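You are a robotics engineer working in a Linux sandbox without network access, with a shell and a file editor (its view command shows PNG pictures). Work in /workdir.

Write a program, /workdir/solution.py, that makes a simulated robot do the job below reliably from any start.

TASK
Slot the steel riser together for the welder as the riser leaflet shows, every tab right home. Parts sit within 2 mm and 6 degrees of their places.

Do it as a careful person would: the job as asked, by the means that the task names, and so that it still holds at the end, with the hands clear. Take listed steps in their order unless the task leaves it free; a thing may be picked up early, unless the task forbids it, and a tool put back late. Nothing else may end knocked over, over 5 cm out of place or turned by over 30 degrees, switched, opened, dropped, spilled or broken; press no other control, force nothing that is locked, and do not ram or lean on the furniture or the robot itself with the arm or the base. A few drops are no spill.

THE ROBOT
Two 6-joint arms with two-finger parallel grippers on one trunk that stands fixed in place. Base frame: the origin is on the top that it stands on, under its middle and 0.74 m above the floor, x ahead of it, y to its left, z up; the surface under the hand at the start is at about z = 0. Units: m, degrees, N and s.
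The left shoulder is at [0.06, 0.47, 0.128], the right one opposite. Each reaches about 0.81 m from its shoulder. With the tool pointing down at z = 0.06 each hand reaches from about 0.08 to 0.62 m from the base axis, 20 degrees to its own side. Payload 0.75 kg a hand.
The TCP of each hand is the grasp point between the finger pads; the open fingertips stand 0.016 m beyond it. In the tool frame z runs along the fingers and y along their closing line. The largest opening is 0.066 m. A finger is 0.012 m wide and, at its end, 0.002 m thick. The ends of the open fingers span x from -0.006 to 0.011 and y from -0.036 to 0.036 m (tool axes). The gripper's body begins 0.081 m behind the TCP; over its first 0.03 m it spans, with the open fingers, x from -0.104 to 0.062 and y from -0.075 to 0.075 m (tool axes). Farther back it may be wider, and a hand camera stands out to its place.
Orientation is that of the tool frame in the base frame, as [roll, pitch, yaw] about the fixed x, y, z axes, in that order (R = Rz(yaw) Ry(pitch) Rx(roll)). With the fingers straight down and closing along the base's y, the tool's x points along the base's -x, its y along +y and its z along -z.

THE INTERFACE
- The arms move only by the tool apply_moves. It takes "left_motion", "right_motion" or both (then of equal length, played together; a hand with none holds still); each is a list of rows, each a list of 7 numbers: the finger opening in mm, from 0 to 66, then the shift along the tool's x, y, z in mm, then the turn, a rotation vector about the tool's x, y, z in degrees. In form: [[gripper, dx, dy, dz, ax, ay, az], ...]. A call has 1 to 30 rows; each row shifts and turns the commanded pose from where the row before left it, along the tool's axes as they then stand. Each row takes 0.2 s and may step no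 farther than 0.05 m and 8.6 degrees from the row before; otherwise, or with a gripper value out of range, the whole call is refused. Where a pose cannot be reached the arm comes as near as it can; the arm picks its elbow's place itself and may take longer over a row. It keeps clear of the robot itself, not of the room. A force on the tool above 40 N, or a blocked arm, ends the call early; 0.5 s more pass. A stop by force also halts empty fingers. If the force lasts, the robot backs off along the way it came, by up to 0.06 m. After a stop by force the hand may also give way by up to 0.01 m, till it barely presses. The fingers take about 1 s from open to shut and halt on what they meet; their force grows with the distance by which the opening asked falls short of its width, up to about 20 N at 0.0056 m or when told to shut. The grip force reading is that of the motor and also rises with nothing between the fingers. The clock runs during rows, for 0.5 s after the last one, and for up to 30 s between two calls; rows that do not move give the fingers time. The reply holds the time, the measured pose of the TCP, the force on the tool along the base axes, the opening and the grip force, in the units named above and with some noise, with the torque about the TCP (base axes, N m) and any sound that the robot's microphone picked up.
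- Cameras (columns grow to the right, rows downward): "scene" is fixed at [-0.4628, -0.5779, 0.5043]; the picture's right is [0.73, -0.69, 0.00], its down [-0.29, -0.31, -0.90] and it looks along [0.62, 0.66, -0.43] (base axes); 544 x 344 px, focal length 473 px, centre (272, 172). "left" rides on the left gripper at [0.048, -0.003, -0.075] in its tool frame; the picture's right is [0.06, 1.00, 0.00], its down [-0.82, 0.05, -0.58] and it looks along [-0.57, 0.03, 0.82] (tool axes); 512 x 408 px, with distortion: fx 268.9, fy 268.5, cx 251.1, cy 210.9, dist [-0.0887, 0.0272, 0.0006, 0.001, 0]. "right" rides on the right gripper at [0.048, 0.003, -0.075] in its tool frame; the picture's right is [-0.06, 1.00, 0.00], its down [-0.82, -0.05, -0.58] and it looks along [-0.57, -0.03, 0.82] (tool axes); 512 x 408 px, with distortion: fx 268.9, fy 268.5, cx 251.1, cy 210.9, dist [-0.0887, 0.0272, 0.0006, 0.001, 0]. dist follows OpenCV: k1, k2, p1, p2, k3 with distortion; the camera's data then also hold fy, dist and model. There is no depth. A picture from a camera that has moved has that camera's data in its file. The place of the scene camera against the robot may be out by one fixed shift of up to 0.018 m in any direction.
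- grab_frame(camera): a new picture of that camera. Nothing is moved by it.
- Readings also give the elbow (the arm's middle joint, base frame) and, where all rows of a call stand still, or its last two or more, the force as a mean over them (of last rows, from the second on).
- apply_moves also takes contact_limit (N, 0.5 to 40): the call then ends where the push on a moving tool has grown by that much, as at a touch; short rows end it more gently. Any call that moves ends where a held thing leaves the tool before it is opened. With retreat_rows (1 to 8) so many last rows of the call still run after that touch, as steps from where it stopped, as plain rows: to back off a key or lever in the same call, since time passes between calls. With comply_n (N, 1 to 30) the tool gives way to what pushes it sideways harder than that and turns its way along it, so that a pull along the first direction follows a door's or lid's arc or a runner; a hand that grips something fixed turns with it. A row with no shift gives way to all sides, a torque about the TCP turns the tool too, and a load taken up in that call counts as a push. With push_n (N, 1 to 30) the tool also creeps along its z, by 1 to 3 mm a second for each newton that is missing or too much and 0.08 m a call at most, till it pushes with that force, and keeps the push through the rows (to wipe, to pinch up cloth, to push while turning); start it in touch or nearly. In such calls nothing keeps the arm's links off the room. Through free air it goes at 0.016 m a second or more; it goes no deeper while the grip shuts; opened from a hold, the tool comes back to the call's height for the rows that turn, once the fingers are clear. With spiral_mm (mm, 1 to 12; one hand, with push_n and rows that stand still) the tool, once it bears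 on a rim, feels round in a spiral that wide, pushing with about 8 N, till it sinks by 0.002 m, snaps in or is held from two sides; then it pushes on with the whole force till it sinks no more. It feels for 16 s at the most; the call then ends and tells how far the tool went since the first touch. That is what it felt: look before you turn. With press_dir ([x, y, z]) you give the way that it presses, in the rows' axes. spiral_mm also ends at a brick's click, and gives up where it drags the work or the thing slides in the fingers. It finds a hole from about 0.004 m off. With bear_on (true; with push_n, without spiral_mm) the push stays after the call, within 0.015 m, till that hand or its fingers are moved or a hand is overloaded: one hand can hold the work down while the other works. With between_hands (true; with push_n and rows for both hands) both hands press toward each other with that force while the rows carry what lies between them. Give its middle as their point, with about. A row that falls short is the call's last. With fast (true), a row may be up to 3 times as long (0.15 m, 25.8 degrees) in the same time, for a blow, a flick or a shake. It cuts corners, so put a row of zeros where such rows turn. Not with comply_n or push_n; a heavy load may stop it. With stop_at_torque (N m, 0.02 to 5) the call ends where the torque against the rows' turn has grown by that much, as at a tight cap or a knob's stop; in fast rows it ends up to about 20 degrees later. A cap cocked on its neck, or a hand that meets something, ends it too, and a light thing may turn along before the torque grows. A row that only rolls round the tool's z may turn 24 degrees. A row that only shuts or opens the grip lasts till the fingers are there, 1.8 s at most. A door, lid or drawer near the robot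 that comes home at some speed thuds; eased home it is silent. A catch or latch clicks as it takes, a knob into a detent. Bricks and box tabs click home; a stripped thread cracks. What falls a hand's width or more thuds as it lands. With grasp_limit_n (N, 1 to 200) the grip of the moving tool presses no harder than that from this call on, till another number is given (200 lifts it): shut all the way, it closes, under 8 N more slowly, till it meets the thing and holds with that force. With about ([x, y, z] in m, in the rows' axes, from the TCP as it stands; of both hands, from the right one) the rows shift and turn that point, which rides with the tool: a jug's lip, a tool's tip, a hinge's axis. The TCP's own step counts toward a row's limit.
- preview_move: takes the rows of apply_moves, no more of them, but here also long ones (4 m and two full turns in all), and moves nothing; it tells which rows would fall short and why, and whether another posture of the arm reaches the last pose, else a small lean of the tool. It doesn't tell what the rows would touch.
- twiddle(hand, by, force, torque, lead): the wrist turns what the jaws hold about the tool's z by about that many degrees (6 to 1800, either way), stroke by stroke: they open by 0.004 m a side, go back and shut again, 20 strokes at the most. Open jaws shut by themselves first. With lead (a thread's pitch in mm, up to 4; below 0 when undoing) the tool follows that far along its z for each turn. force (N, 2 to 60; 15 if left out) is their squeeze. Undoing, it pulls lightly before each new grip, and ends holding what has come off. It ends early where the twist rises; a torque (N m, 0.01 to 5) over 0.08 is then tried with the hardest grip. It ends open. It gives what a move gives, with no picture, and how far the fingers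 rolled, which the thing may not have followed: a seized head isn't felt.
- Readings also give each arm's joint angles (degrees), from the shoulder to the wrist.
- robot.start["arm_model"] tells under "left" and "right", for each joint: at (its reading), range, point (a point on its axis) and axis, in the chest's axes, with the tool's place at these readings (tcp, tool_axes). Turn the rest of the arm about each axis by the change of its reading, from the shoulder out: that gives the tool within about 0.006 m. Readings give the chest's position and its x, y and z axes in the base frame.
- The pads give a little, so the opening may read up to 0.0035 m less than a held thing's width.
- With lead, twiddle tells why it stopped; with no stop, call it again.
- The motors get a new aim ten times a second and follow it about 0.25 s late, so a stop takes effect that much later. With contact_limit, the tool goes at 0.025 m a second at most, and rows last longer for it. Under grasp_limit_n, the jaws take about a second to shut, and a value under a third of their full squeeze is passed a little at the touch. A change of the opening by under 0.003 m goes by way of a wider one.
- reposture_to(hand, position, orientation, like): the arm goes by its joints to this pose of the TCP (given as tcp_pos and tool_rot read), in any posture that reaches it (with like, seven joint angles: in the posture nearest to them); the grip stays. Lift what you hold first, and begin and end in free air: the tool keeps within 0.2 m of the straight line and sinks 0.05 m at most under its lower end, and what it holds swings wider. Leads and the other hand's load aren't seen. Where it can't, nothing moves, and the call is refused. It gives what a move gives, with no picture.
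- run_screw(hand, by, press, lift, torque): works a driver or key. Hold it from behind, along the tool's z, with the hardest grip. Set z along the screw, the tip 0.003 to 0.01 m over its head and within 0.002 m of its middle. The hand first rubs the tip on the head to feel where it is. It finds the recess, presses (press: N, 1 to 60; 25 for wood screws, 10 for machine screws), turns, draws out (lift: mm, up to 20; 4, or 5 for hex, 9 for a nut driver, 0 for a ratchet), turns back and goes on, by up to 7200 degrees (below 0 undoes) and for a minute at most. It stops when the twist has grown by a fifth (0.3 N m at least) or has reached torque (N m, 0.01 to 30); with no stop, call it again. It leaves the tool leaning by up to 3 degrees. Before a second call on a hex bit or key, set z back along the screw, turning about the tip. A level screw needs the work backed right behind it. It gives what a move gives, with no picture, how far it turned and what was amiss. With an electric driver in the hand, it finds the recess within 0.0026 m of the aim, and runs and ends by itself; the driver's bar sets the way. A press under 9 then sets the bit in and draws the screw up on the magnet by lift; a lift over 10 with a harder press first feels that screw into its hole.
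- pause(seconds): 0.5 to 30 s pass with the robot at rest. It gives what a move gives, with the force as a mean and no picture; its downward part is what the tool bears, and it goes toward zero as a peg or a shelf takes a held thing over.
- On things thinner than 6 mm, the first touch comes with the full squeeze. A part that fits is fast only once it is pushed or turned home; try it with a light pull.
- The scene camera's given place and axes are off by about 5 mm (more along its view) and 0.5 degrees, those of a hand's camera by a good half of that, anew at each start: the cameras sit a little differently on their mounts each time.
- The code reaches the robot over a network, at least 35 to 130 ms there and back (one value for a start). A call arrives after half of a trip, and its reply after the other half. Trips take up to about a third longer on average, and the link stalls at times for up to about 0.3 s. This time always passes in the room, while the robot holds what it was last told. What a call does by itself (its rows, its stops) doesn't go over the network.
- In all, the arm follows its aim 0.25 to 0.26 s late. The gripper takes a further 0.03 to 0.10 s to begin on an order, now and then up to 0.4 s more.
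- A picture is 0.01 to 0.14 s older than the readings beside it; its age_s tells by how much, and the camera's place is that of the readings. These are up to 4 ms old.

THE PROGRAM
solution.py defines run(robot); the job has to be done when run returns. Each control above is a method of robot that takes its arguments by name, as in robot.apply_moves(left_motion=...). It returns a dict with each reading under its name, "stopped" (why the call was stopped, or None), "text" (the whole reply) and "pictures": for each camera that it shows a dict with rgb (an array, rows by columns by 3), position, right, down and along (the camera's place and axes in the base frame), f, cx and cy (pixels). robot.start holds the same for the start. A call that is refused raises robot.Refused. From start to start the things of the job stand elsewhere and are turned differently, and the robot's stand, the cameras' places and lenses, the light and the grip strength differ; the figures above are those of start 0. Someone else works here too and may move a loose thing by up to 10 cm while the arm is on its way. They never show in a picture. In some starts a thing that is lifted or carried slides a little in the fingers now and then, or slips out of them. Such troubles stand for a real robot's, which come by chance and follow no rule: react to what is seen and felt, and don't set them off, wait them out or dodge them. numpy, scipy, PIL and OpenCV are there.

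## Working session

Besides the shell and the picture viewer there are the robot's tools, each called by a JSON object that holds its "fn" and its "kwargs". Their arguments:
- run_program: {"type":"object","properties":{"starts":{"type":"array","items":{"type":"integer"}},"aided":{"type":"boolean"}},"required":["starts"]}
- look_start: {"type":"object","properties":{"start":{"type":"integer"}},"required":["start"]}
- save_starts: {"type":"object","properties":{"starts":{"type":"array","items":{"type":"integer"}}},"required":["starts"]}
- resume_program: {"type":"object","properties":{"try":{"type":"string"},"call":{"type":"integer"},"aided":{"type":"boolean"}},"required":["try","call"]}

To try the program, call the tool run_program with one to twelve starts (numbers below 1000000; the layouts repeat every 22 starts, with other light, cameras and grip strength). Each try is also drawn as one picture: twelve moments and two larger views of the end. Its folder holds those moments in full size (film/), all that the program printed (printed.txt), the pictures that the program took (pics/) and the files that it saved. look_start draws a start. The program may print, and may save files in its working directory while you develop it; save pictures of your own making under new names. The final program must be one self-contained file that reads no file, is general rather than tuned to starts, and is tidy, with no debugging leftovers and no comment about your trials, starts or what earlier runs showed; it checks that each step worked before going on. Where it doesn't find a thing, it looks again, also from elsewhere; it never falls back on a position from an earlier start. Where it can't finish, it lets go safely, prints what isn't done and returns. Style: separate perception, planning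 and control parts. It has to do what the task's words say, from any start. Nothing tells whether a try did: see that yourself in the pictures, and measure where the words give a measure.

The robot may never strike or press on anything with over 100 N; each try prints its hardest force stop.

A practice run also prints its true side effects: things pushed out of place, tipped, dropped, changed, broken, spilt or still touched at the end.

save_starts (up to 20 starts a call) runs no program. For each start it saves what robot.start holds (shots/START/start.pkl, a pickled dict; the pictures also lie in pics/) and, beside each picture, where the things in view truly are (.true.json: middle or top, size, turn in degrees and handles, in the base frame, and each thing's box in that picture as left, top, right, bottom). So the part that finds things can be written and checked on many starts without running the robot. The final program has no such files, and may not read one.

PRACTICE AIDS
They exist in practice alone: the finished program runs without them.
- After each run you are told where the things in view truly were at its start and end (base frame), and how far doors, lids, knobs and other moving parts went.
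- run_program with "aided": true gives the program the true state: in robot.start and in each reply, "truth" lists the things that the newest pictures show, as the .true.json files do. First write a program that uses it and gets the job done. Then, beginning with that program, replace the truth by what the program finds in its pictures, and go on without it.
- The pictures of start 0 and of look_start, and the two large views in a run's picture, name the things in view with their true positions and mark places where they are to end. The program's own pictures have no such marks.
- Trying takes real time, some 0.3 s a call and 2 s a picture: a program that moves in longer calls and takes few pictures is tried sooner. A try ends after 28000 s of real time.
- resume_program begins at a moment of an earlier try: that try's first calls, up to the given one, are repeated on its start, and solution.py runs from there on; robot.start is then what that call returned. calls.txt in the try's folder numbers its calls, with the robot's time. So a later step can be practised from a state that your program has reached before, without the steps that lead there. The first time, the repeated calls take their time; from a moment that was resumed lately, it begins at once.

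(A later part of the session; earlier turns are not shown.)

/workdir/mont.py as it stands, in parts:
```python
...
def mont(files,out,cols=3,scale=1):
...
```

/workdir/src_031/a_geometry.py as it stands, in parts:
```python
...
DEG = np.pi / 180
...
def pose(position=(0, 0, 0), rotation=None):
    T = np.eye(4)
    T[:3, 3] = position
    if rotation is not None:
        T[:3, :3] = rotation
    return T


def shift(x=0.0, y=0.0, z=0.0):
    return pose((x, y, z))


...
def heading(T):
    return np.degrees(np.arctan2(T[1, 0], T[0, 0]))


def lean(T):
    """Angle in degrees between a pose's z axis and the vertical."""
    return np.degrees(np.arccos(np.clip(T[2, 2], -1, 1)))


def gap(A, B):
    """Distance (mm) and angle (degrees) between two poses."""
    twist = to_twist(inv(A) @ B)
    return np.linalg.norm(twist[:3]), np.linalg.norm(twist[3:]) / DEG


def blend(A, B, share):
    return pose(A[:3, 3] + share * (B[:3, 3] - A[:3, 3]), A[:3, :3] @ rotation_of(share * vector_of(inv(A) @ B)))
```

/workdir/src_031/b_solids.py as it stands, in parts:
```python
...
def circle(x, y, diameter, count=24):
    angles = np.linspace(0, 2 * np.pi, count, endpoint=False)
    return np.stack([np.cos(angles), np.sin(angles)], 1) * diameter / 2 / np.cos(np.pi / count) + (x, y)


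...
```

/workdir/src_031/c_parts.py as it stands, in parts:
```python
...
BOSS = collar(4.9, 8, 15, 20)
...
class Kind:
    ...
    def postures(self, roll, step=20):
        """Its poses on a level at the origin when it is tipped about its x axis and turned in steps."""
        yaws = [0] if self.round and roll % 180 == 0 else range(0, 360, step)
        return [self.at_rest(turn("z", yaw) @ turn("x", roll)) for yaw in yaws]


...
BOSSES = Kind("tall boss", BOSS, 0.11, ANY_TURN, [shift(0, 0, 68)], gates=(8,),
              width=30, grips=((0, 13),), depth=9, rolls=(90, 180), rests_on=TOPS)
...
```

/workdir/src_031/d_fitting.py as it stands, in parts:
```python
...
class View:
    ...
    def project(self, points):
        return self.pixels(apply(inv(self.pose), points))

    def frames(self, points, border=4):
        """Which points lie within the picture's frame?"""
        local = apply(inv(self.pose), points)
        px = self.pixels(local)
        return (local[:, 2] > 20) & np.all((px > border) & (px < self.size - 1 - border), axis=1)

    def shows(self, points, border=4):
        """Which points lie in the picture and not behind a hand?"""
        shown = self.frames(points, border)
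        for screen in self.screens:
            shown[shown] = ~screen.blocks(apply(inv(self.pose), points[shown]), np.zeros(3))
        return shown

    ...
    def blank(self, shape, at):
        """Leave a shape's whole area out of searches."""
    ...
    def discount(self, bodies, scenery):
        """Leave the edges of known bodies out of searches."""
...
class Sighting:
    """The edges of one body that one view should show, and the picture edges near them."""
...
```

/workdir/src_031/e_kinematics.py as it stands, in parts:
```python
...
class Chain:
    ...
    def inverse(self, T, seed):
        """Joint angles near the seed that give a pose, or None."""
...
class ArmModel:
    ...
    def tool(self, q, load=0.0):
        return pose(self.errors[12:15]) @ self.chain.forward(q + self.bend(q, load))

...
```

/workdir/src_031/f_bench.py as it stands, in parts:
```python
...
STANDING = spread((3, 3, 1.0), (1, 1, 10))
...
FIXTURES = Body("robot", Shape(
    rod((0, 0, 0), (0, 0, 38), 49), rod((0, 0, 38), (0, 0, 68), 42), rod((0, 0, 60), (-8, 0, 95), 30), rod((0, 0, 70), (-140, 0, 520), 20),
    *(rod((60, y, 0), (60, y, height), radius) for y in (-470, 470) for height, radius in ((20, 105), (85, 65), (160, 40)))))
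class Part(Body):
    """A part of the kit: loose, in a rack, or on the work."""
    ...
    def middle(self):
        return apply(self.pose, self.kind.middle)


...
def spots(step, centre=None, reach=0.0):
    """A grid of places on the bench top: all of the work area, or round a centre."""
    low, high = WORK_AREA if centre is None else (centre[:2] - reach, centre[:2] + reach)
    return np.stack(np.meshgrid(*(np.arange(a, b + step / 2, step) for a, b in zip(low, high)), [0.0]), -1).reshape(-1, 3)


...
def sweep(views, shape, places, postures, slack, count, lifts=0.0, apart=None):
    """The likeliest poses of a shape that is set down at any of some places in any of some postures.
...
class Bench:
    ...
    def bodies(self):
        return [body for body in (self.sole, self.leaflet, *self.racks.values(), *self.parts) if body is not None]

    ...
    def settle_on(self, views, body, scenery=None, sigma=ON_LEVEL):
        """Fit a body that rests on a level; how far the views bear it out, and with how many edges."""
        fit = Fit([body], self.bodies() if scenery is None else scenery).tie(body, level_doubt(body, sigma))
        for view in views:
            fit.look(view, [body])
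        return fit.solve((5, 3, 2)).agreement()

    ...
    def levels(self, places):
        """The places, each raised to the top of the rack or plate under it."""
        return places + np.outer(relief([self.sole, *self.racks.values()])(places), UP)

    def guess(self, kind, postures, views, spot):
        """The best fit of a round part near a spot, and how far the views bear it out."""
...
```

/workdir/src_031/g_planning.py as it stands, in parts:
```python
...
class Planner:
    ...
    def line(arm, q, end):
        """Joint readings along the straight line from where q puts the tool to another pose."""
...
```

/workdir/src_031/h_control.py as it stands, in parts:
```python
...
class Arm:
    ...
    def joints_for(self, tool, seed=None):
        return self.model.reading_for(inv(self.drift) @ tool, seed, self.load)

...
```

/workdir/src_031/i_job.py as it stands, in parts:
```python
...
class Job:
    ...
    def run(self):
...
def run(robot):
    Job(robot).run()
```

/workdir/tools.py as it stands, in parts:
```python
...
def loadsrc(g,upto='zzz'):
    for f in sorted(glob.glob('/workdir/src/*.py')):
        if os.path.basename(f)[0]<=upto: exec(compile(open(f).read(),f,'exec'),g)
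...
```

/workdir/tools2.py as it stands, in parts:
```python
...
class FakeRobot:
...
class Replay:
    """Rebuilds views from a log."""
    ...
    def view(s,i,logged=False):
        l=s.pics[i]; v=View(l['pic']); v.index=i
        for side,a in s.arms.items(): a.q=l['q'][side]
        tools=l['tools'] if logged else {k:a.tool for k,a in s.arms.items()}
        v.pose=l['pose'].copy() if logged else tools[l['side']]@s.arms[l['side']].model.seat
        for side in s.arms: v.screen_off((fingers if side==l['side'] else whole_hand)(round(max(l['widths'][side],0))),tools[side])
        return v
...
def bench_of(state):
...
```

{"fn": "run_program", "kwargs": {"starts": [100,101,102,103]}}

```text
start 100: the program ran to its end; ended at 32 s after 18 calls; force stops 0; side effects: none; picture: runs/032_start100/film.png
truly, at the start (base frame, m): cheek plate middle [0.12, 0.287, 0.045], turned 9.0 degrees; cross web middle [0.134, 0.196, 0.04], turned 9.0 degrees; tabbed gusset middle [0.132, -0.163, 0.034], turned 0.0 degrees; short bush middle [0.326, -0.37, 0.011], turned 38.0 degrees; cheek plate middle [0.127, 0.242, 0.045], turned 9.0 degrees; cross web middle [0.141, 0.151, 0.04], turned 9.0 degrees; tabbed gusset middle [0.132, -0.209, 0.034], turned 0.0 degrees; short bush middle [-0.026, -0.168, 0.011], turned -12.0 degrees; slotted top plate middle [0.196, -0.209, 0.021], turned -90.0 degrees; tall boss middle [0.209, -0.091, 0.014], turned -51.0 degrees; brass pilot middle [0.201, -0.326, 0.02], turned -39.0 degrees; riser leaflet middle [0.405, -0.005, 0.133], turned -108.0 degrees; blue heel post middle [0.328, -0.488, 0.027], turned -90.0 degrees; red guide post middle [0.436, -0.488, 0.043], turned -90.0 degrees; black rest button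 middle [0.274, -0.488, 0.023], turned -90.0 degrees; black rest button middle [0.328, -0.542, 0.023], turned -90.0 degrees
truly, at the end (base frame, m): cheek plate middle [0.12, 0.287, 0.045], turned 9.0 degrees; cross web middle [0.134, 0.196, 0.04], turned 9.0 degrees; tabbed gusset middle [0.132, -0.163, 0.034], turned 0.0 degrees; short bush middle [0.326, -0.37, 0.011], turned 38.0 degrees; cheek plate middle [0.127, 0.242, 0.045], turned 9.0 degrees; cross web middle [0.141, 0.151, 0.04], turned 9.0 degrees; tabbed gusset middle [0.132, -0.209, 0.034], turned 0.0 degrees; short bush middle [-0.026, -0.168, 0.011], turned -12.0 degrees; slotted top plate middle [0.196, -0.209, 0.021], turned -90.0 degrees; tall boss middle [0.209, -0.091, 0.014], turned -51.0 degrees; brass pilot middle [0.201, -0.326, 0.02], turned -39.0 degrees; bush rack middle [0.13, -0.225, 0.009], turned -90.0 degrees; riser leaflet middle [0.405, -0.005, 0.133], turned -108.0 degrees; slotted sole plate middle [0.13, 0.0, 0.006], turned -90.0 degrees; plate rack middle [0.131, 0.219, 0.008], turned -81.0 degrees; post rack middle [0.355, -0.542, 0.01], turned -90.0 degrees
Giving up: too many steps in a row have failed.
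Not fitted: short bush, short bush, gusset, gusset, cheek plate, cheek plate, cross web, cross web, top plate, tall boss, brass pilot.

start 101: the program ran to its end; ended at 1046 s after 898 calls; force stops 0; side effects: none; picture: runs/032_start101/film.png
truly, at the start (base frame, m): cheek plate middle [0.082, 0.326, 0.045], turned 8.0 degrees; cross web middle [0.094, 0.235, 0.04], turned 8.0 degrees; tabbed gusset middle [0.132, -0.113, 0.034], turned 0.0 degrees; short bush middle [0.178, -0.389, 0.011], turned -165.0 degrees; cheek plate middle [0.088, 0.281, 0.045], turned 8.0 degrees; cross web middle [0.101, 0.19, 0.04], turned 8.0 degrees; tabbed gusset middle [0.132, -0.159, 0.034], turned 0.0 degrees; short bush middle [0.233, -0.325, 0.011], turned -31.0 degrees; slotted top plate middle [0.196, -0.159, 0.021], turned -90.0 degrees; tall boss middle [0.057, -0.313, 0.014], turned 55.0 degrees; brass pilot middle [0.245, 0.007, 0.02], turned 1.0 degrees; riser leaflet middle [0.416, -0.023, 0.133], turned -81.0 degrees; slotted sole plate middle [0.13, 0.05, 0.006], turned -90.0 degrees; bush rack middle [0.13, -0.175, 0.009], turned -90.0 degrees; plate rack middle [0.091, 0.258, 0.008], turned -82.0 degrees; blue heel post middle [0.328, -0.438, 0.027], turned -90.0 degrees
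truly, at the end (base frame, m): cheek plate middle [0.113, 0.05, 0.041], turned 90.0 degrees; cross web middle [0.13, 0.02, 0.036], turned 0.0 degrees; tabbed gusset middle [0.094, 0.05, 0.03], turned 180.0 degrees; short bush middle [0.13, 0.124, 0.013], turned 110.0 degrees; cheek plate middle [0.147, 0.05, 0.041], turned 90.0 degrees; cross web middle [0.13, 0.08, 0.036], turned 0.0 degrees; tabbed gusset middle [0.166, 0.05, 0.03], turned 0.0 degrees; short bush middle [0.13, -0.024, 0.013], turned 9.0 degrees; slotted top plate middle [0.13, 0.05, 0.076], turned -90.0 degrees; tall boss middle [0.13, 0.05, 0.086], turned 57.0 degrees; brass pilot middle [0.129, 0.05, 0.109], turned -2.0 degrees; plate rack middle [0.091, 0.259, 0.008], turned -82.0 degrees; bush rack middle [0.13, -0.175, 0.009], turned -90.0 degrees; black rest button middle [0.274, -0.438, 0.023], turned -90.0 degrees; slotted sole plate middle [0.13, 0.05, 0.006], turned -90.0 degrees; blue heel post middle [0.328, -0.438, 0.027], turned -90.0 degrees
All parts of the riser are home.

start 102: the program ran to its end; ended at 749 s after 736 calls; force stops 0; side effects: none; picture: runs/032_start102/film.png
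truly, at the start (base frame, m): cheek plate middle [0.2, 0.323, 0.045], turned -3.0 degrees; cross web middle [0.195, 0.231, 0.04], turned -3.0 degrees; tabbed gusset middle [0.132, -0.113, 0.034], turned 0.0 degrees; short bush middle [0.256, -0.035, 0.011], turned 149.0 degrees; cheek plate middle [0.197, 0.277, 0.045], turned -3.0 degrees; cross web middle [0.193, 0.185, 0.04], turned -3.0 degrees; short bush middle [-0.02, -0.223, 0.011], turned -161.0 degrees; slotted top plate middle [0.196, -0.159, 0.021], turned -90.0 degrees; tall boss middle [0.186, -0.397, 0.014], turned 119.0 degrees; brass pilot middle [0.058, -0.312, 0.02], turned 176.0 degrees; riser leaflet middle [0.404, 0.016, 0.133], turned -86.0 degrees; plate rack middle [0.196, 0.254, 0.008], turned -93.0 degrees; slotted sole plate middle [0.13, 0.05, 0.006], turned -90.0 degrees; bush rack middle [0.13, -0.175, 0.009], turned -90.0 degrees; blue heel post middle [0.328, -0.438, 0.027], turned -90.0 degrees; black rest button middle [0.274, -0.438, 0.023], turned -90.0 degrees
truly, at the end (base frame, m): cheek plate middle [0.113, 0.05, 0.041], turned -90.0 degrees; cross web middle [0.13, 0.08, 0.036], turned 0.0 degrees; tabbed gusset middle [0.094, 0.05, 0.03], turned -180.0 degrees; short bush middle [0.13, 0.124, 0.013], turned 141.0 degrees; cheek plate middle [0.147, 0.05, 0.041], turned -90.0 degrees; cross web middle [0.13, 0.02, 0.036], turned 0.0 degrees; tabbed gusset middle [0.166, 0.05, 0.03], turned 0.0 degrees; short bush middle [0.13, -0.024, 0.013], turned 176.0 degrees; slotted top plate middle [0.13, 0.051, 0.076], turned -90.0 degrees; tall boss middle [0.13, 0.051, 0.086], turned 30.0 degrees; brass pilot middle [0.13, 0.051, 0.109], turned 157.0 degrees; plate rack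 middle [0.196, 0.257, 0.008], turned -94.0 degrees; bush rack middle [0.13, -0.175, 0.009], turned -90.0 degrees; black rest button middle [0.274, -0.438, 0.023], turned -90.0 degrees; slotted sole plate middle [0.13, 0.05, 0.006], turned -90.0 degrees; brass locating pin middle [0.274, -0.492, 0.03], turned -90.0 degrees
All parts of the riser are home.

start 103: the program ran to its end; ended at 778 s after 722 calls; force stops 0; side effects: none; picture: runs/032_start103/film.png
truly, at the start (base frame, m): cheek plate middle [0.194, 0.323, 0.045], turned -8.0 degrees; cross web middle [0.182, 0.232, 0.04], turned -8.0 degrees; tabbed gusset middle [0.132, -0.113, 0.034], turned 0.0 degrees; short bush middle [-0.019, 0.223, 0.011], turned -177.0 degrees; cheek plate middle [0.188, 0.278, 0.045], turned -8.0 degrees; cross web middle [0.176, 0.187, 0.04], turned -8.0 degrees; tabbed gusset middle [0.132, -0.159, 0.034], turned 0.0 degrees; short bush middle [-0.006, -0.124, 0.011], turned -63.0 degrees; slotted top plate middle [0.196, -0.159, 0.021], turned -90.0 degrees; tall boss middle [0.175, -0.335, 0.014], turned 156.0 degrees; brass pilot middle [0.223, -0.013, 0.02], turned -13.0 degrees; riser leaflet middle [0.402, 0.044, 0.133], turned -94.0 degrees; plate rack middle [0.185, 0.255, 0.008], turned -98.0 degrees; slotted sole plate middle [0.13, 0.05, 0.006], turned -90.0 degrees; bush rack middle [0.13, -0.175, 0.009], turned -90.0 degrees; blue heel post middle [0.328, -0.438, 0.027], turned -90.0 degrees
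truly, at the end (base frame, m): cheek plate middle [0.113, 0.05, 0.041], turned -90.0 degrees; cross web middle [0.13, 0.02, 0.036], turned 0.0 degrees; tabbed gusset middle [0.094, 0.05, 0.03], turned -180.0 degrees; short bush middle [0.13, 0.124, 0.013], turned -100.0 degrees; cheek plate middle [0.147, 0.05, 0.041], turned -90.0 degrees; cross web middle [0.13, 0.08, 0.036], turned 0.0 degrees; tabbed gusset middle [0.166, 0.05, 0.03], turned 0.0 degrees; short bush middle [0.13, -0.024, 0.013], turned -54.0 degrees; slotted top plate middle [0.13, 0.05, 0.076], turned -90.0 degrees; tall boss middle [0.13, 0.05, 0.086], turned 180.0 degrees; brass pilot middle [0.13, 0.05, 0.109], turned -58.0 degrees; plate rack middle [0.185, 0.256, 0.008], turned -98.0 degrees; bush rack middle [0.13, -0.175, 0.009], turned -90.0 degrees; black rest button middle [0.274, -0.438, 0.023], turned -90.0 degrees; slotted sole plate middle [0.13, 0.05, 0.006], turned -90.0 degrees; blue heel post middle [0.328, -0.438, 0.027], turned -90.0 degrees
All parts of the riser are home.
```

```bash
cd /workdir && ls runs/032_start100 && cut -c1-420 runs/032_start100/calls.txt | head -24
```

```text
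calls.txt
film
film.png
pics
printed.txt
solution.py
1 1.6 s pause
2 3.1 s pause
3 4.7 s pause
4 6.3 s pause
5 7.9 s pause
6 9.4 s pause
7 11.0 s pause
8 12.6 s pause
9 14.2 s pause
10 15.8 s pause
11 17.4 s pause
12 18.9 s pause
13 20.5 s pause
14 22.1 s pause
15 23.6 s pause
16 27.2 s apply_moves
17 28.8 s pause
18 31.8 s apply_moves
```

View /workdir/runs/032_start100/film.png

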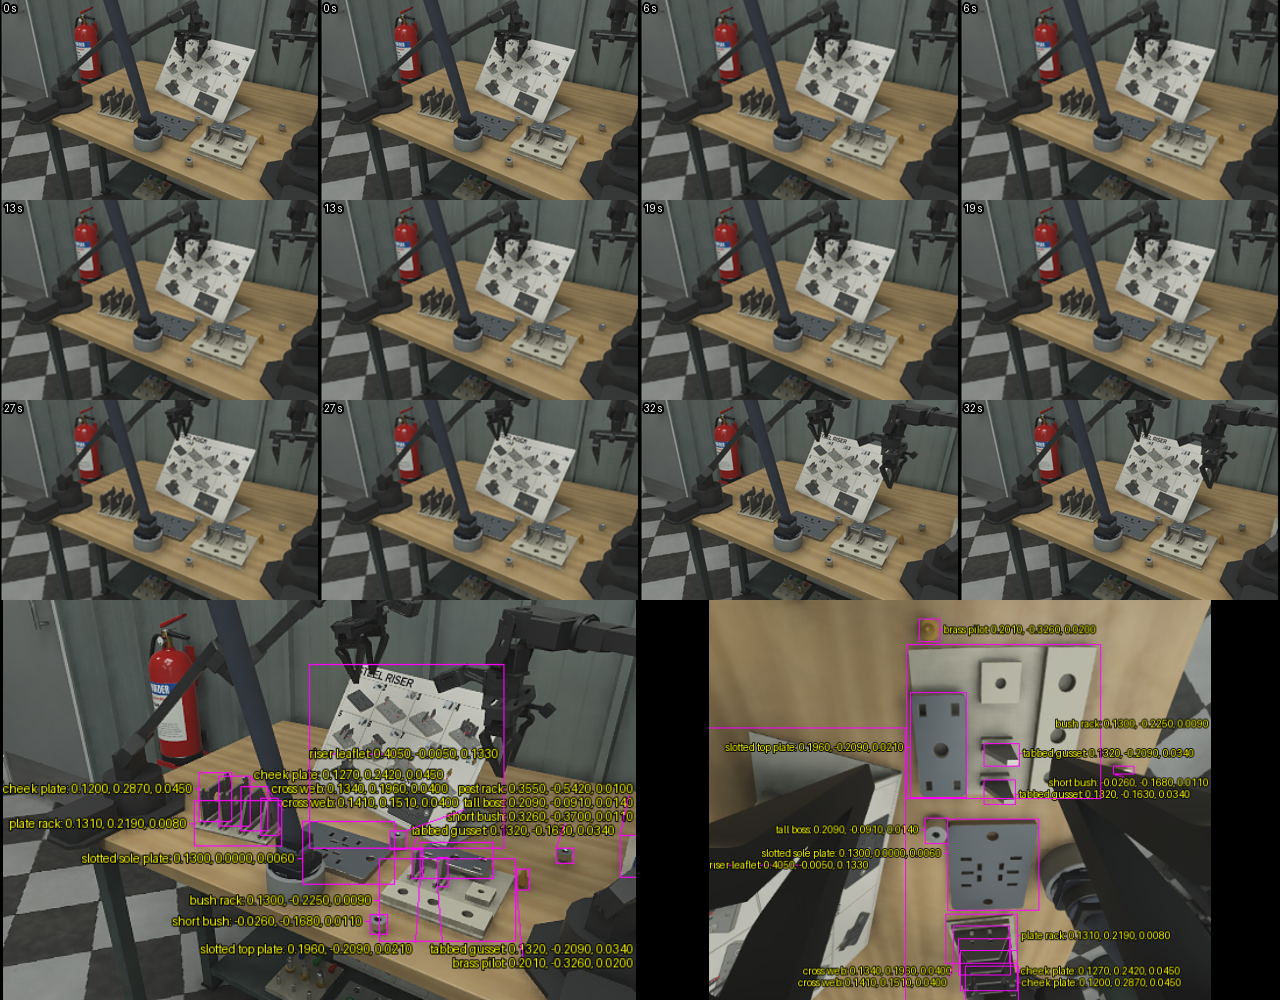

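{"fn": "save_starts", "kwargs": {"starts": [100,101,102,103,104,105,106,107,108,109,110,111,112,113,114,115,116,117,118,119]}}

```text
shots/100: start.pkl, pics/000_scene.true.json, pics/000_right.true.json, pics/000_left.true.json
shots/101: start.pkl, pics/000_scene.true.json, pics/000_right.true.json, pics/000_left.true.json
shots/102: start.pkl, pics/000_scene.true.json, pics/000_right.true.json, pics/000_left.true.json
shots/103: start.pkl, pics/000_scene.true.json, pics/000_right.true.json, pics/000_left.true.json
shots/104: start.pkl, pics/000_scene.true.json, pics/000_right.true.json, pics/000_left.true.json
shots/105: start.pkl, pics/000_scene.true.json, pics/000_right.true.json, pics/000_left.true.json
shots/106: start.pkl, pics/000_scene.true.json, pics/000_right.true.json, pics/000_left.true.json
shots/107: start.pkl, pics/000_scene.true.json, pics/000_right.true.json, pics/000_left.true.json
shots/108: start.pkl, pics/000_scene.true.json, pics/000_right.true.json, pics/000_left.true.json
shots/109: start.pkl, pics/000_scene.true.json, pics/000_right.true.json, pics/000_left.true.json
shots/110: start.pkl, pics/000_scene.true.json, pics/000_right.true.json, pics/000_left.true.json
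shots/111: start.pkl, pics/000_scene.true.json, pics/000_right.true.json, pics/000_left.true.json
shots/112: start.pkl, pics/000_scene.true.json, pics/000_right.true.json, pics/000_left.true.json
shots/113: start.pkl, pics/000_scene.true.json, pics/000_right.true.json, pics/000_left.true.json
shots/114: start.pkl, pics/000_scene.true.json, pics/000_right.true.json, pics/000_left.true.json
shots/115: start.pkl, pics/000_scene.true.json, pics/000_right.true.json, pics/000_left.true.json
shots/116: start.pkl, pics/000_scene.true.json, pics/000_right.true.json, pics/000_left.true.json
shots/117: start.pkl, pics/000_scene.true.json, pics/000_right.true.json, pics/000_left.true.json
shots/118: start.pkl, pics/000_scene.true.json, pics/000_right.true.json, pics/000_left.true.json
shots/119: start.pkl, pics/000_scene.true.json, pics/000_right.true.json, pics/000_left.true.json
```

```bash
cd /workdir && cat > p1.py <<'E'
from tools2 import *
loadsrc(globals())
for k in sorted(map(int,os.listdir('shots'))):
    job=Job(FakeRobot(k)); out=[]
    for a in job.arms:
        j=job.planner.line(a,a.q,shift(-60,0,20)@a.tool)
        out.append(f"{a.tool[:3,3].round()} q={(a.q/DEG).round()} {'ok' if j else 'FAIL'}")
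    if k>=100 or 'FAIL' in ''.join(out): print(k,*out)
print(job.arms[0].chain.limits/DEG)
E
python p1.py
```

```text
100 [352.  22. 211.] q=[ 57.  51.  11.   0. 118.  57.] FAIL [ 343. -341.  255.] q=[25. -8. 94.  0. 95. 24.] ok
101 [271. 228. 309.] q=[ 49.  -5.  80.   0. 106.  49.] ok [349. -54. 210.] q=[ 55.  34.  43.   0. 104.  55.] ok
102 [329. 126. 211.] q=[52. 16. 72. -0. 93. 52.] ok [ 296. -193.  303.] q=[ 49.   3.  72.   0. 106.  49.] ok
103 [291. 200. 288.] q=[ 49.   1.  77.   0. 103.  49.] ok [346. -67. 210.] q=[ 55.  30.  50.   0. 101.  54.] ok
104 [335. 108. 211.] q=[53. 20. 66.  0. 95. 52.] ok [ 326. -134.  211.] q=[52. 14. 74.  0. 92. 51.] ok
105 [353. 223. 212.] q=[40.  5. 87.  0. 89. 40.] ok [ 324. -138.  210.] q=[52. 13. 76. -0. 92. 51.] ok
106 [345. 236. 237.] q=[39.  2. 86.  0. 93. 39.] ok [338. -99. 210.] q=[53. 22. 63. -0. 96. 53.] ok
107 [336. 249. 256.] q=[39. -0. 85.  0. 96. 39.] ok [351. -41. 210.] q=[ 56.  39.  35.   0. 107.  56.] ok
108 [345. 235. 212.] q=[40.  3. 90. -0. 88. 39.] ok [ 335. -110.  211.] q=[53. 20. 67.  0. 95. 52.] ok
109 [336. 104. 210.] q=[53. 21. 65.  0. 95. 53.] ok [ 311. -167.  261.] q=[50.  8. 74. -0. 99. 50.] ok
110 [364. 203. 211.] q=[41.  9. 81.  0. 90. 41.] ok [343. -84. 239.] q=[ 54.  27.  49.   0. 105.  53.] ok
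111 [325. 263. 286.] q=[ 38.  -3.  82.   0. 101.  38.] ok [ 396. -470.  280.] q=[  0.  -3.  84.  -0. 100.  -0.] ok
112 [376. 180. 211.] q=[43. 14. 74. -0. 92. 42.] ok [ 306. -178.  294.] q=[ 50.   7.  69.  -0. 105.  50.] ok
113 [292. 199. 279.] q=[ 49.   1.  79.   0. 101.  49.] ok [342. -83. 210.] q=[54. 26. 57.  0. 98. 54.] ok
114 [297. 192. 307.] q=[ 50.   4.  70.  -0. 107.  49.] ok [289. -12. 210.] q=[ 63.  36.  40.   0. 105.  63.] ok
115 [369. 194. 211.] q=[42. 11. 79. -0. 91. 41.] ok [ 323. -141.  254.] q=[ 51.  13.  67.   0. 100.  51.] ok
116 [280.  70. 267.] q=[ 61.  23.  50.   0. 108.  61.] ok [ 296. -192.  276.] q=[ 50.   2.  78.   0. 100.  49.] ok
117 [332. 118. 243.] q=[ 52.  19.  62.  -0. 100.  52.] ok [ 316. -158.  256.] q=[51. 10. 72. -0. 99. 50.] ok
118 [280.  68. 270.] q=[ 61.  24.  49.   0. 109.  61.] ok [ 309. -170.  254.] q=[50.  7. 76.  0. 98. 50.] ok
119 [337. 104. 249.] q=[ 53.  22.  55.   0. 104.  53.] ok [ 324. -139.  210.] q=[51. 13. 76.  0. 92. 51.] ok
[[-175.  175.]
 [-104.   70.]
 [   2.  178.]
 [-175.  175.]
 [-105.  126.]
 [-175.  175.]]
```

```bash
cd /workdir && cat > p2.py <<'E'
from tools2 import *
loadsrc(globals())
job=Job(FakeRobot(100)); a=job.arms[0]
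print(a.q/DEG, a.chain.at/DEG, a.chain.points, job.link.reading['left_joint angles'], job.link.reading['left_tcp_pos'], a.chain.tool[:3,3])
q=a.q
for s in np.linspace(0,1,7):
    T=blend(a.tool,shift(-60,0,20)@a.tool,s)
    r=a.chain.inverse(T,q); print(s,None if r is None else r/DEG, a.joints_for(T,q))
E
python p2.py
```

```text
[ 56.94  51.21  10.77   0.01 118.49  56.58] [ 56.94  51.21  10.77   0.01 118.49  56.58] [[ 60.1 470.   80.1]
 [ 60.1 470.  128.1]
 [208.  242.8 269.7]
 [304.3  94.8 363.6]
 [352.5  20.8 410.6]
 [352.   21.5 305.9]] [56.9, 51.2, 0.0, 10.8, 0.0, 118.5, 56.6] [0.3514, 0.0222, 0.211] [351.6  22.1 210.9]
0.0 [ 56.94  51.21  10.77   0.01 118.49  56.58] [0.99 0.89 0.19 0.   2.07 0.99]
0.16666666666666666 [ 57.85  56.31  -0.57   0.02 124.73  57.49] None
0.3333333333333333 [ 58.77  58.09  -5.22   0.03 127.6   58.42] None
0.5 [ 59.71  59.27  -8.64   0.04 129.84  59.37] None
0.6666666666666666 [ 60.67  60.11 -11.39   0.05 131.75  60.34] None
0.8333333333333333 [ 61.65  60.74 -13.69   0.07 133.42  61.33] None
1.0 [ 62.65  61.2  -15.65   0.08 134.92  62.34] None
```

```bash
cd /workdir && cat > p3.py <<'E'
from tools2 import *
# usage: run stock  x y z  -> crops round a point from all the views of a stock
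def stock_of(R,i,after=False):
    rec=R.D['stocks'][i]; b=bench_of(rec['after' if after else 'state']); views=[]
    for k,p0 in zip(rec['views'],rec['poses']):
        v=R.view(k,True); l=R.pics[k]
        for side in R.arms: v.blank((fingers if side==l['side'] else whole_hand)(round(max(l['widths'][side],0))),l['tools'][side])
        v.pose=p0.copy(); views.append(v)
    return b,views,rec['centre']
def crop(v,point,half=60,zoom=3,bodies=(),scenery=()):
    c=v.project(np.array([point],float))[0]
    M=np.array([[zoom,0,-(c[0]-half)*zoom],[0,zoom,-(c[1]-half)*zoom]])
    im=cv2.warpAffine((255*(v.rgb[...,::-1]/255.)**0.7).astype(np.uint8),M,(2*half*zoom,)*2,flags=cv2.INTER_CUBIC)
    for body in bodies:
        for p in Sighting(v,body,scenery).px: cv2.circle(im,tuple(np.round(M@[*p,1]).astype(int).tolist()),1,(0,0,255),-1)
    return cv2.rotate(im,cv2.ROTATE_180)
if __name__=='__main__':
    ims=[]
    for spec in sys.argv[1:]:
        run,i,*p=spec.split(','); R=Replay('runs/'+run); b,views,c=stock_of(R,int(i),True); old=len(R.D['stocks'][int(i)]['state'])
        p=np.array(p,float); views=[v for v in views if v.frames(p[None])[0]][:4]
        ims+=[crop(v,p,55,3,b.bodies()[old:],b.bodies()) for v in views]+[np.zeros((330,330,3),np.uint8)]*(4-len(views))
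    mont(ims,'v/a.png',4,1)
E
python p3.py 031_start18,1,123,-136,13 031_start13,4,31,-312,15 031_start3,2,181,267,44 031_start0,8,275,-96,15
```

```text
(no output)
```

View /workdir/v/a.png

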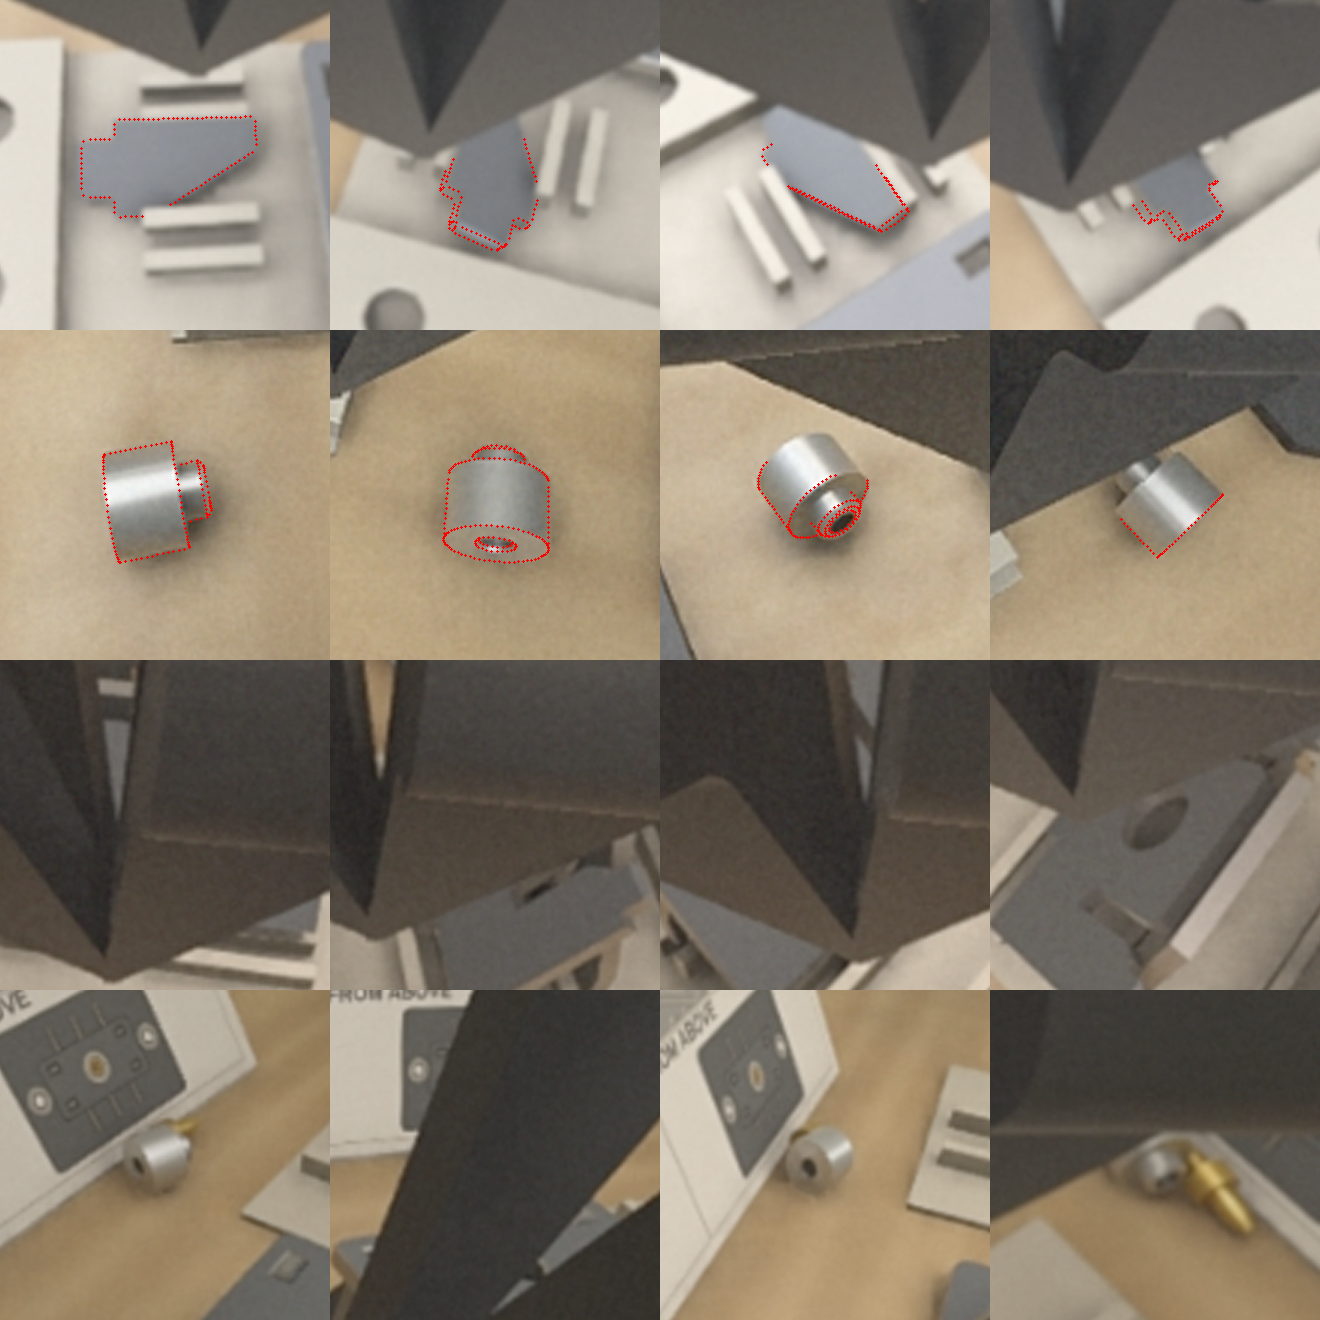

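```bash
cd /workdir && cat > p4.py <<'E'
from p3 import *
import time
R=Replay('runs/031_start0'); T=np.array([275,-96,15.])
for i in (6,7,8,11,12):
    b,views,c=stock_of(R,i)
    print(i,c,[(p.name,p.middle.round()) for p in b.parts if p.seat is None],'leaflet',b.leaflet.pose[:3,3],heading(b.leaflet.pose), 'widths',[round(R.pics[v.index]['widths'][R.pics[v.index]['side']]) for v in views])
    for v in views:
        v.discount(b.bodies(),b.bodies())
        for body in (FIXTURES,b.leaflet): v.blank(body.shape,body.pose)
    sh=[v for v in views if v.shows(T[None])[0]]
    print('  shown in',len(sh),'clear',[bool(v.clear[tuple(v.project(T[None])[0].astype(int)[::-1])]) for v in sh],[round(np.linalg.norm(v.eye-T)) for v in sh])
    print('  sites',[at[:2,3].round().tolist() for at in sweep(views,BOSS,b.levels(spots(3,c,130)),BOSSES.postures(0),3,7)])
    if sh:
      for roll in (0,90):
        s,p=b.guess(BOSSES,BOSSES.postures(roll),views,T); print('  ',roll,round(s,2),p.middle.round(),lean(p.pose).round())
E
python p4.py
```

```text
6 [160.05   9.94 141.67] [('brass pilot', array([264., -99.,  19.]))] leaflet [305.62  -2.42   3.45] -93.17380009124972 widths [66, 66, 66, 66, 0, 0, 0, 0]
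  shown in 4 clear [False, False, False, False] [357, 372, 303, 276]
  sites [[273.0, -84.0], [36.0, -21.0], [288.0, -108.0], [42.0, 3.0], [30.0, 24.0], [135.0, -105.0], [135.0, 123.0]]
   0 0.35 [274. -85.  19.] 1.0
   90 0.71 [278. -87.  14.] 90.0
7 [160.05   9.94 141.67] [('brass pilot', array([264., -99.,  19.]))] leaflet [305.62  -2.42   3.45] -93.17380009124972 widths [66, 66, 66, 0, 0, 0]
  shown in 3 clear [False, False, False] [405, 328, 309]
  sites [[270.0, -87.0], [36.0, -21.0], [36.0, 21.0], [291.0, -108.0], [129.0, -111.0], [267.0, -120.0], [81.0, -117.0]]
   0 0.49 [272. -85.  21.] 1.0
   90 0.55 [275. -86.  13.] 91.0
8 None [('brass pilot', array([264., -99.,  19.]))] leaflet [305.62  -2.42   3.45] -93.17380009124972 widths [66, 66, 66, 66, 66, 0, 0, 0, 0, 0]
  shown in 3 clear [False, False, False] [422, 488, 379]
  sites [[267.0, -395.0], [276.0, -86.0], [306.0, -440.0], [330.0, -419.0], [300.0, -401.0], [-87.0, 367.0], [270.0, -419.0]]
   0 0.42 [275. -83.  21.] 0.0
   90 0.61 [275. -92.  15.] 91.0
11 None [('brass pilot', array([264., -99.,  19.]))] leaflet [305.62  -2.42   3.45] -93.17380009124972 widths [66, 66, 66, 66, 66, 41, 41, 41, 41, 41]
  shown in 5 clear [False, False, False, False, False] [428, 491, 417, 340, 379]
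  sites [[345.0, -440.0], [264.0, -395.0], [285.0, -440.0], [273.0, -89.0], [-81.0, -122.0], [303.0, -413.0], [285.0, -125.0]]
   0 0.47 [277. -90.  18.] 0.0
   90 0.67 [278. -87.  15.] 90.0
12 None [('brass pilot', array([264., -99.,  19.]))] leaflet [305.62  -2.42   3.45] -93.17380009124972 widths [66, 66, 66, 66, 66, 41, 41, 41, 41, 41]
  shown in 4 clear [False, False, False, False] [529, 588, 307, 365]
  sites [[273.0, -83.0], [288.0, -440.0], [291.0, -122.0], [30.0, 40.0], [6.0, 49.0], [-81.0, -32.0], [159.0, 313.0]]
   0 0.47 [273. -83.  21.] 0.0
   90 0.71 [277. -87.  15.] 90.0
```

```bash
cd /workdir && cat > p5.py <<'E'
from p3 import *
from multiprocessing import Pool
def one(run):
    R=Replay(run); out=[]
    for i in range(1,len(R.D['stocks'])):
        b,views,c=stock_of(R,i); row=[]
        for p in b.parts:
            if p.seat is None:
                t=Part(p.kind,p.pose); s,n=b.settle_on(views,t,[x for x in b.bodies() if x is not p],STANDING)
                if n>30: row.append((round(s,2),p.name[-5:],round(n),round(gap(t.pose,p.pose)[0])))
        out.append(f"{run[5:]} {i} {sorted(row)[:3]}")
    return out
for o in Pool(8).map(one,sorted(glob.glob('runs/031_*')+['runs/030_start23','runs/030_start33'])): print(*o,sep='\n')
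E
nproc; python p5.py | sed 's/np.float64//g' | grep -v '\[\]'
```

```text
2
031_start0 1 [((0.73), 'plate', 615, 1), ((0.76), 's web', 210, 1), ((0.77), 's web', 160, 1)]
031_start0 2 [((0.76), 's web', 171, 0), ((0.76), 's web', 216, 1)]
031_start0 3 [((0.65), 'pilot', 85, 0)]
031_start0 4 [((0.68), 'pilot', 100, 1)]
031_start0 5 [((0.68), 'pilot', 203, 1)]
031_start0 6 [((0.3), 'pilot', 316, 1)]
031_start0 7 [((0.33), 'pilot', 242, 5)]
031_start0 8 [((0.31), 'pilot', 206, 2)]
031_start0 9 [((0.57), 'pilot', 56, 4)]
031_start0 10 [((0.54), 'pilot', 84, 5)]
031_start0 11 [((0.38), 'pilot', 308, 5)]
031_start0 12 [((0.38), 'pilot', 251, 2)]
031_start1 1 [((0.57), 's web', 289, 4), ((0.64), 'plate', 359, 2), ((0.64), 's web', 304, 4)]
031_start1 2 [((0.77), 's web', 181, 1), ((0.78), 'plate', 140, 2), ((0.8), 's web', 223, 1)]
031_start1 3 [((0.63), 'pilot', 278, 0), ((0.66), 's web', 698, 1), ((0.67), 'plate', 680, 2)]
031_start1 4 [((0.65), 'pilot', 61, 1), ((0.78), 'plate', 592, 2)]
031_start1 5 [((0.67), 'pilot', 72, 2), ((0.69), 's web', 56, 2), ((0.78), 'plate', 704, 2)]
031_start1 6 [((0.61), 'pilot', 209, 1), ((0.63), 's web', 653, 2), ((0.64), 's web', 740, 2)]
031_start1 7 [((0.55), 's web', 288, 3), ((0.63), 's web', 305, 3), ((0.67), 'pilot', 141, 1)]
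031_start1 10 [((0.51), 'pilot', 157, 3)]
031_start1 11 [((0.73), 'pilot', 93, 1)]
031_start1 12 [((0.76), 'pilot', 63, 1)]
031_start1 13 [((0.6), 'pilot', 242, 0)]
031_start13 1 [((0.71), 's web', 222, 1), ((0.72), 'plate', 221, 1), ((0.76), 's web', 251, 0)]
031_start13 2 [((0.69), ' boss', 56, 1), ((0.73), 's web', 160, 1), ((0.73), 's web', 220, 1)]
031_start13 3 [((0.77), 's web', 76, 1), ((0.79), 's web', 100, 0)]
031_start14 1 [((0.79), 's web', 232, 1), ((0.83), 's web', 258, 1), ((0.85), 'plate', 34, 2)]
031_start14 2 [((0.84), 's web', 194, 1), ((0.86), 'plate', 134, 2), ((0.88), 's web', 141, 1)]
031_start14 3 [((0.79), 'pilot', 33, 3), ((0.79), 's web', 427, 1), ((0.83), 's web', 431, 1)]
031_start14 4 [((0.79), 's web', 235, 1), ((0.81), 's web', 261, 1), ((0.83), 'plate', 33, 2)]
031_start14 5 [((0.85), 'plate', 50, 1)]
031_start14 6 [((0.76), ' boss', 45, 2), ((0.84), 'plate', 96, 3)]
031_start14 7 [((0.74), 'pilot', 131, 1)]
031_start14 8 [((0.29), 'pilot', 105, 1)]
031_start14 9 [((0.71), 'pilot', 282, 1)]
031_start15 1 [((0.68), 's web', 310, 2), ((0.69), 's web', 291, 6), ((0.76), 'plate', 289, 1)]
031_start15 2 [((0.66), ' boss', 51, 3), ((0.71), 's web', 277, 5), ((0.74), 's web', 212, 2)]
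031_start17 1 [((0.65), 's web', 230, 4), ((0.68), 's web', 255, 1), ((0.71), 'plate', 42, 1)]
031_start17 2 [((0.76), 's web', 180, 2), ((0.77), 'plate', 111, 2), ((0.81), 's web', 123, 2)]
031_start17 3 [((0.57), 's web', 647, 2), ((0.6), 's web', 1015, 1), ((0.62), 'plate', 619, 2)]
031_start17 4 [((0.65), 's web', 204, 2), ((0.74), 's web', 244, 1)]
031_start17 5 [((0.75), 's web', 152, 1), ((0.8), 's web', 103, 1)]
031_start17 6 [((0.61), 's web', 616, 2), ((0.62), 's web', 981, 2), ((0.69), 'pilot', 144, 1)]
031_start17 9 [((0.65), 'pilot', 102, 1)]
031_start18 1 [((0.7), 'pilot', 170, 0), ((0.7), 'plate', 636, 1), ((0.73), 's web', 43, 1)]
031_start2 1 [((0.66), 's web', 286, 2), ((0.73), 's web', 322, 2), ((0.75), ' boss', 50, 1)]
031_start2 2 [((0.71), 's web', 135, 1), ((0.75), 's web', 75, 2)]
031_start2 3 [((0.72), 's web', 275, 1), ((0.78), 'plate', 290, 1), ((0.79), 'plate', 41, 0)]
031_start2 4 [((0.74), 's web', 200, 1), ((0.74), 's web', 265, 1), ((0.77), 'plate', 46, 1)]
031_start2 5 [((0.62), 'pilot', 95, 1)]
031_start3 1 [((0.77), ' boss', 32, 1), ((0.79), 's web', 196, 1), ((0.82), 's web', 227, 1)]
031_start3 2 [((0.57), 's web', 142, 2), ((0.77), 's web', 209, 2)]
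031_start3 3 [((0.39), 's web', 452, 2), ((0.72), 's web', 415, 2), ((0.76), ' boss', 201, 1)]
031_start3 4 [((0.36), 's web', 632, 2), ((0.73), ' boss', 155, 1), ((0.74), 'pilot', 99, 1)]
031_start3 5 [((0.43), 's web', 786, 3), ((0.7), ' boss', 233, 0), ((0.72), 'plate', 1083, 1)]
031_start3 6 [((0.4), 's web', 628, 1), ((0.71), 'pilot', 187, 1), ((0.74), 'plate', 1102, 1)]
031_start4 1 [((0.75), 'plate', 237, 2), ((0.76), 's web', 212, 1), ((0.88), 'plate', 36, 3)]
031_start4 2 [((0.77), 's web', 170, 1), ((0.81), 's web', 210, 1), ((0.84), 'pilot', 36, 2)]
031_start4 3 [((0.77), 'pilot', 149, 1)]
031_start4 4 [((0.76), 'pilot', 137, 1)]
031_start4 5 [((0.78), 'pilot', 178, 2)]
031_start5 1 [((0.74), 's web', 184, 1), ((0.86), 'plate', 199, 1), ((0.86), 's web', 232, 1)]
031_start5 2 [((0.75), 's web', 188, 0), ((0.77), 'pilot', 33, 0), ((0.8), 's web', 154, 1)]
031_start5 3 [((0.74), 'pilot', 114, 1)]
031_start9 1 [((0.74), 'plate', 206, 1), ((0.76), 's web', 199, 1), ((0.81), 's web', 253, 1)]
031_start9 2 [((0.69), 'pilot', 38, 5), ((0.77), 's web', 193, 1), ((0.82), 's web', 238, 1)]
031_start9 3 [((0.76), 'pilot', 59, 2)]
```

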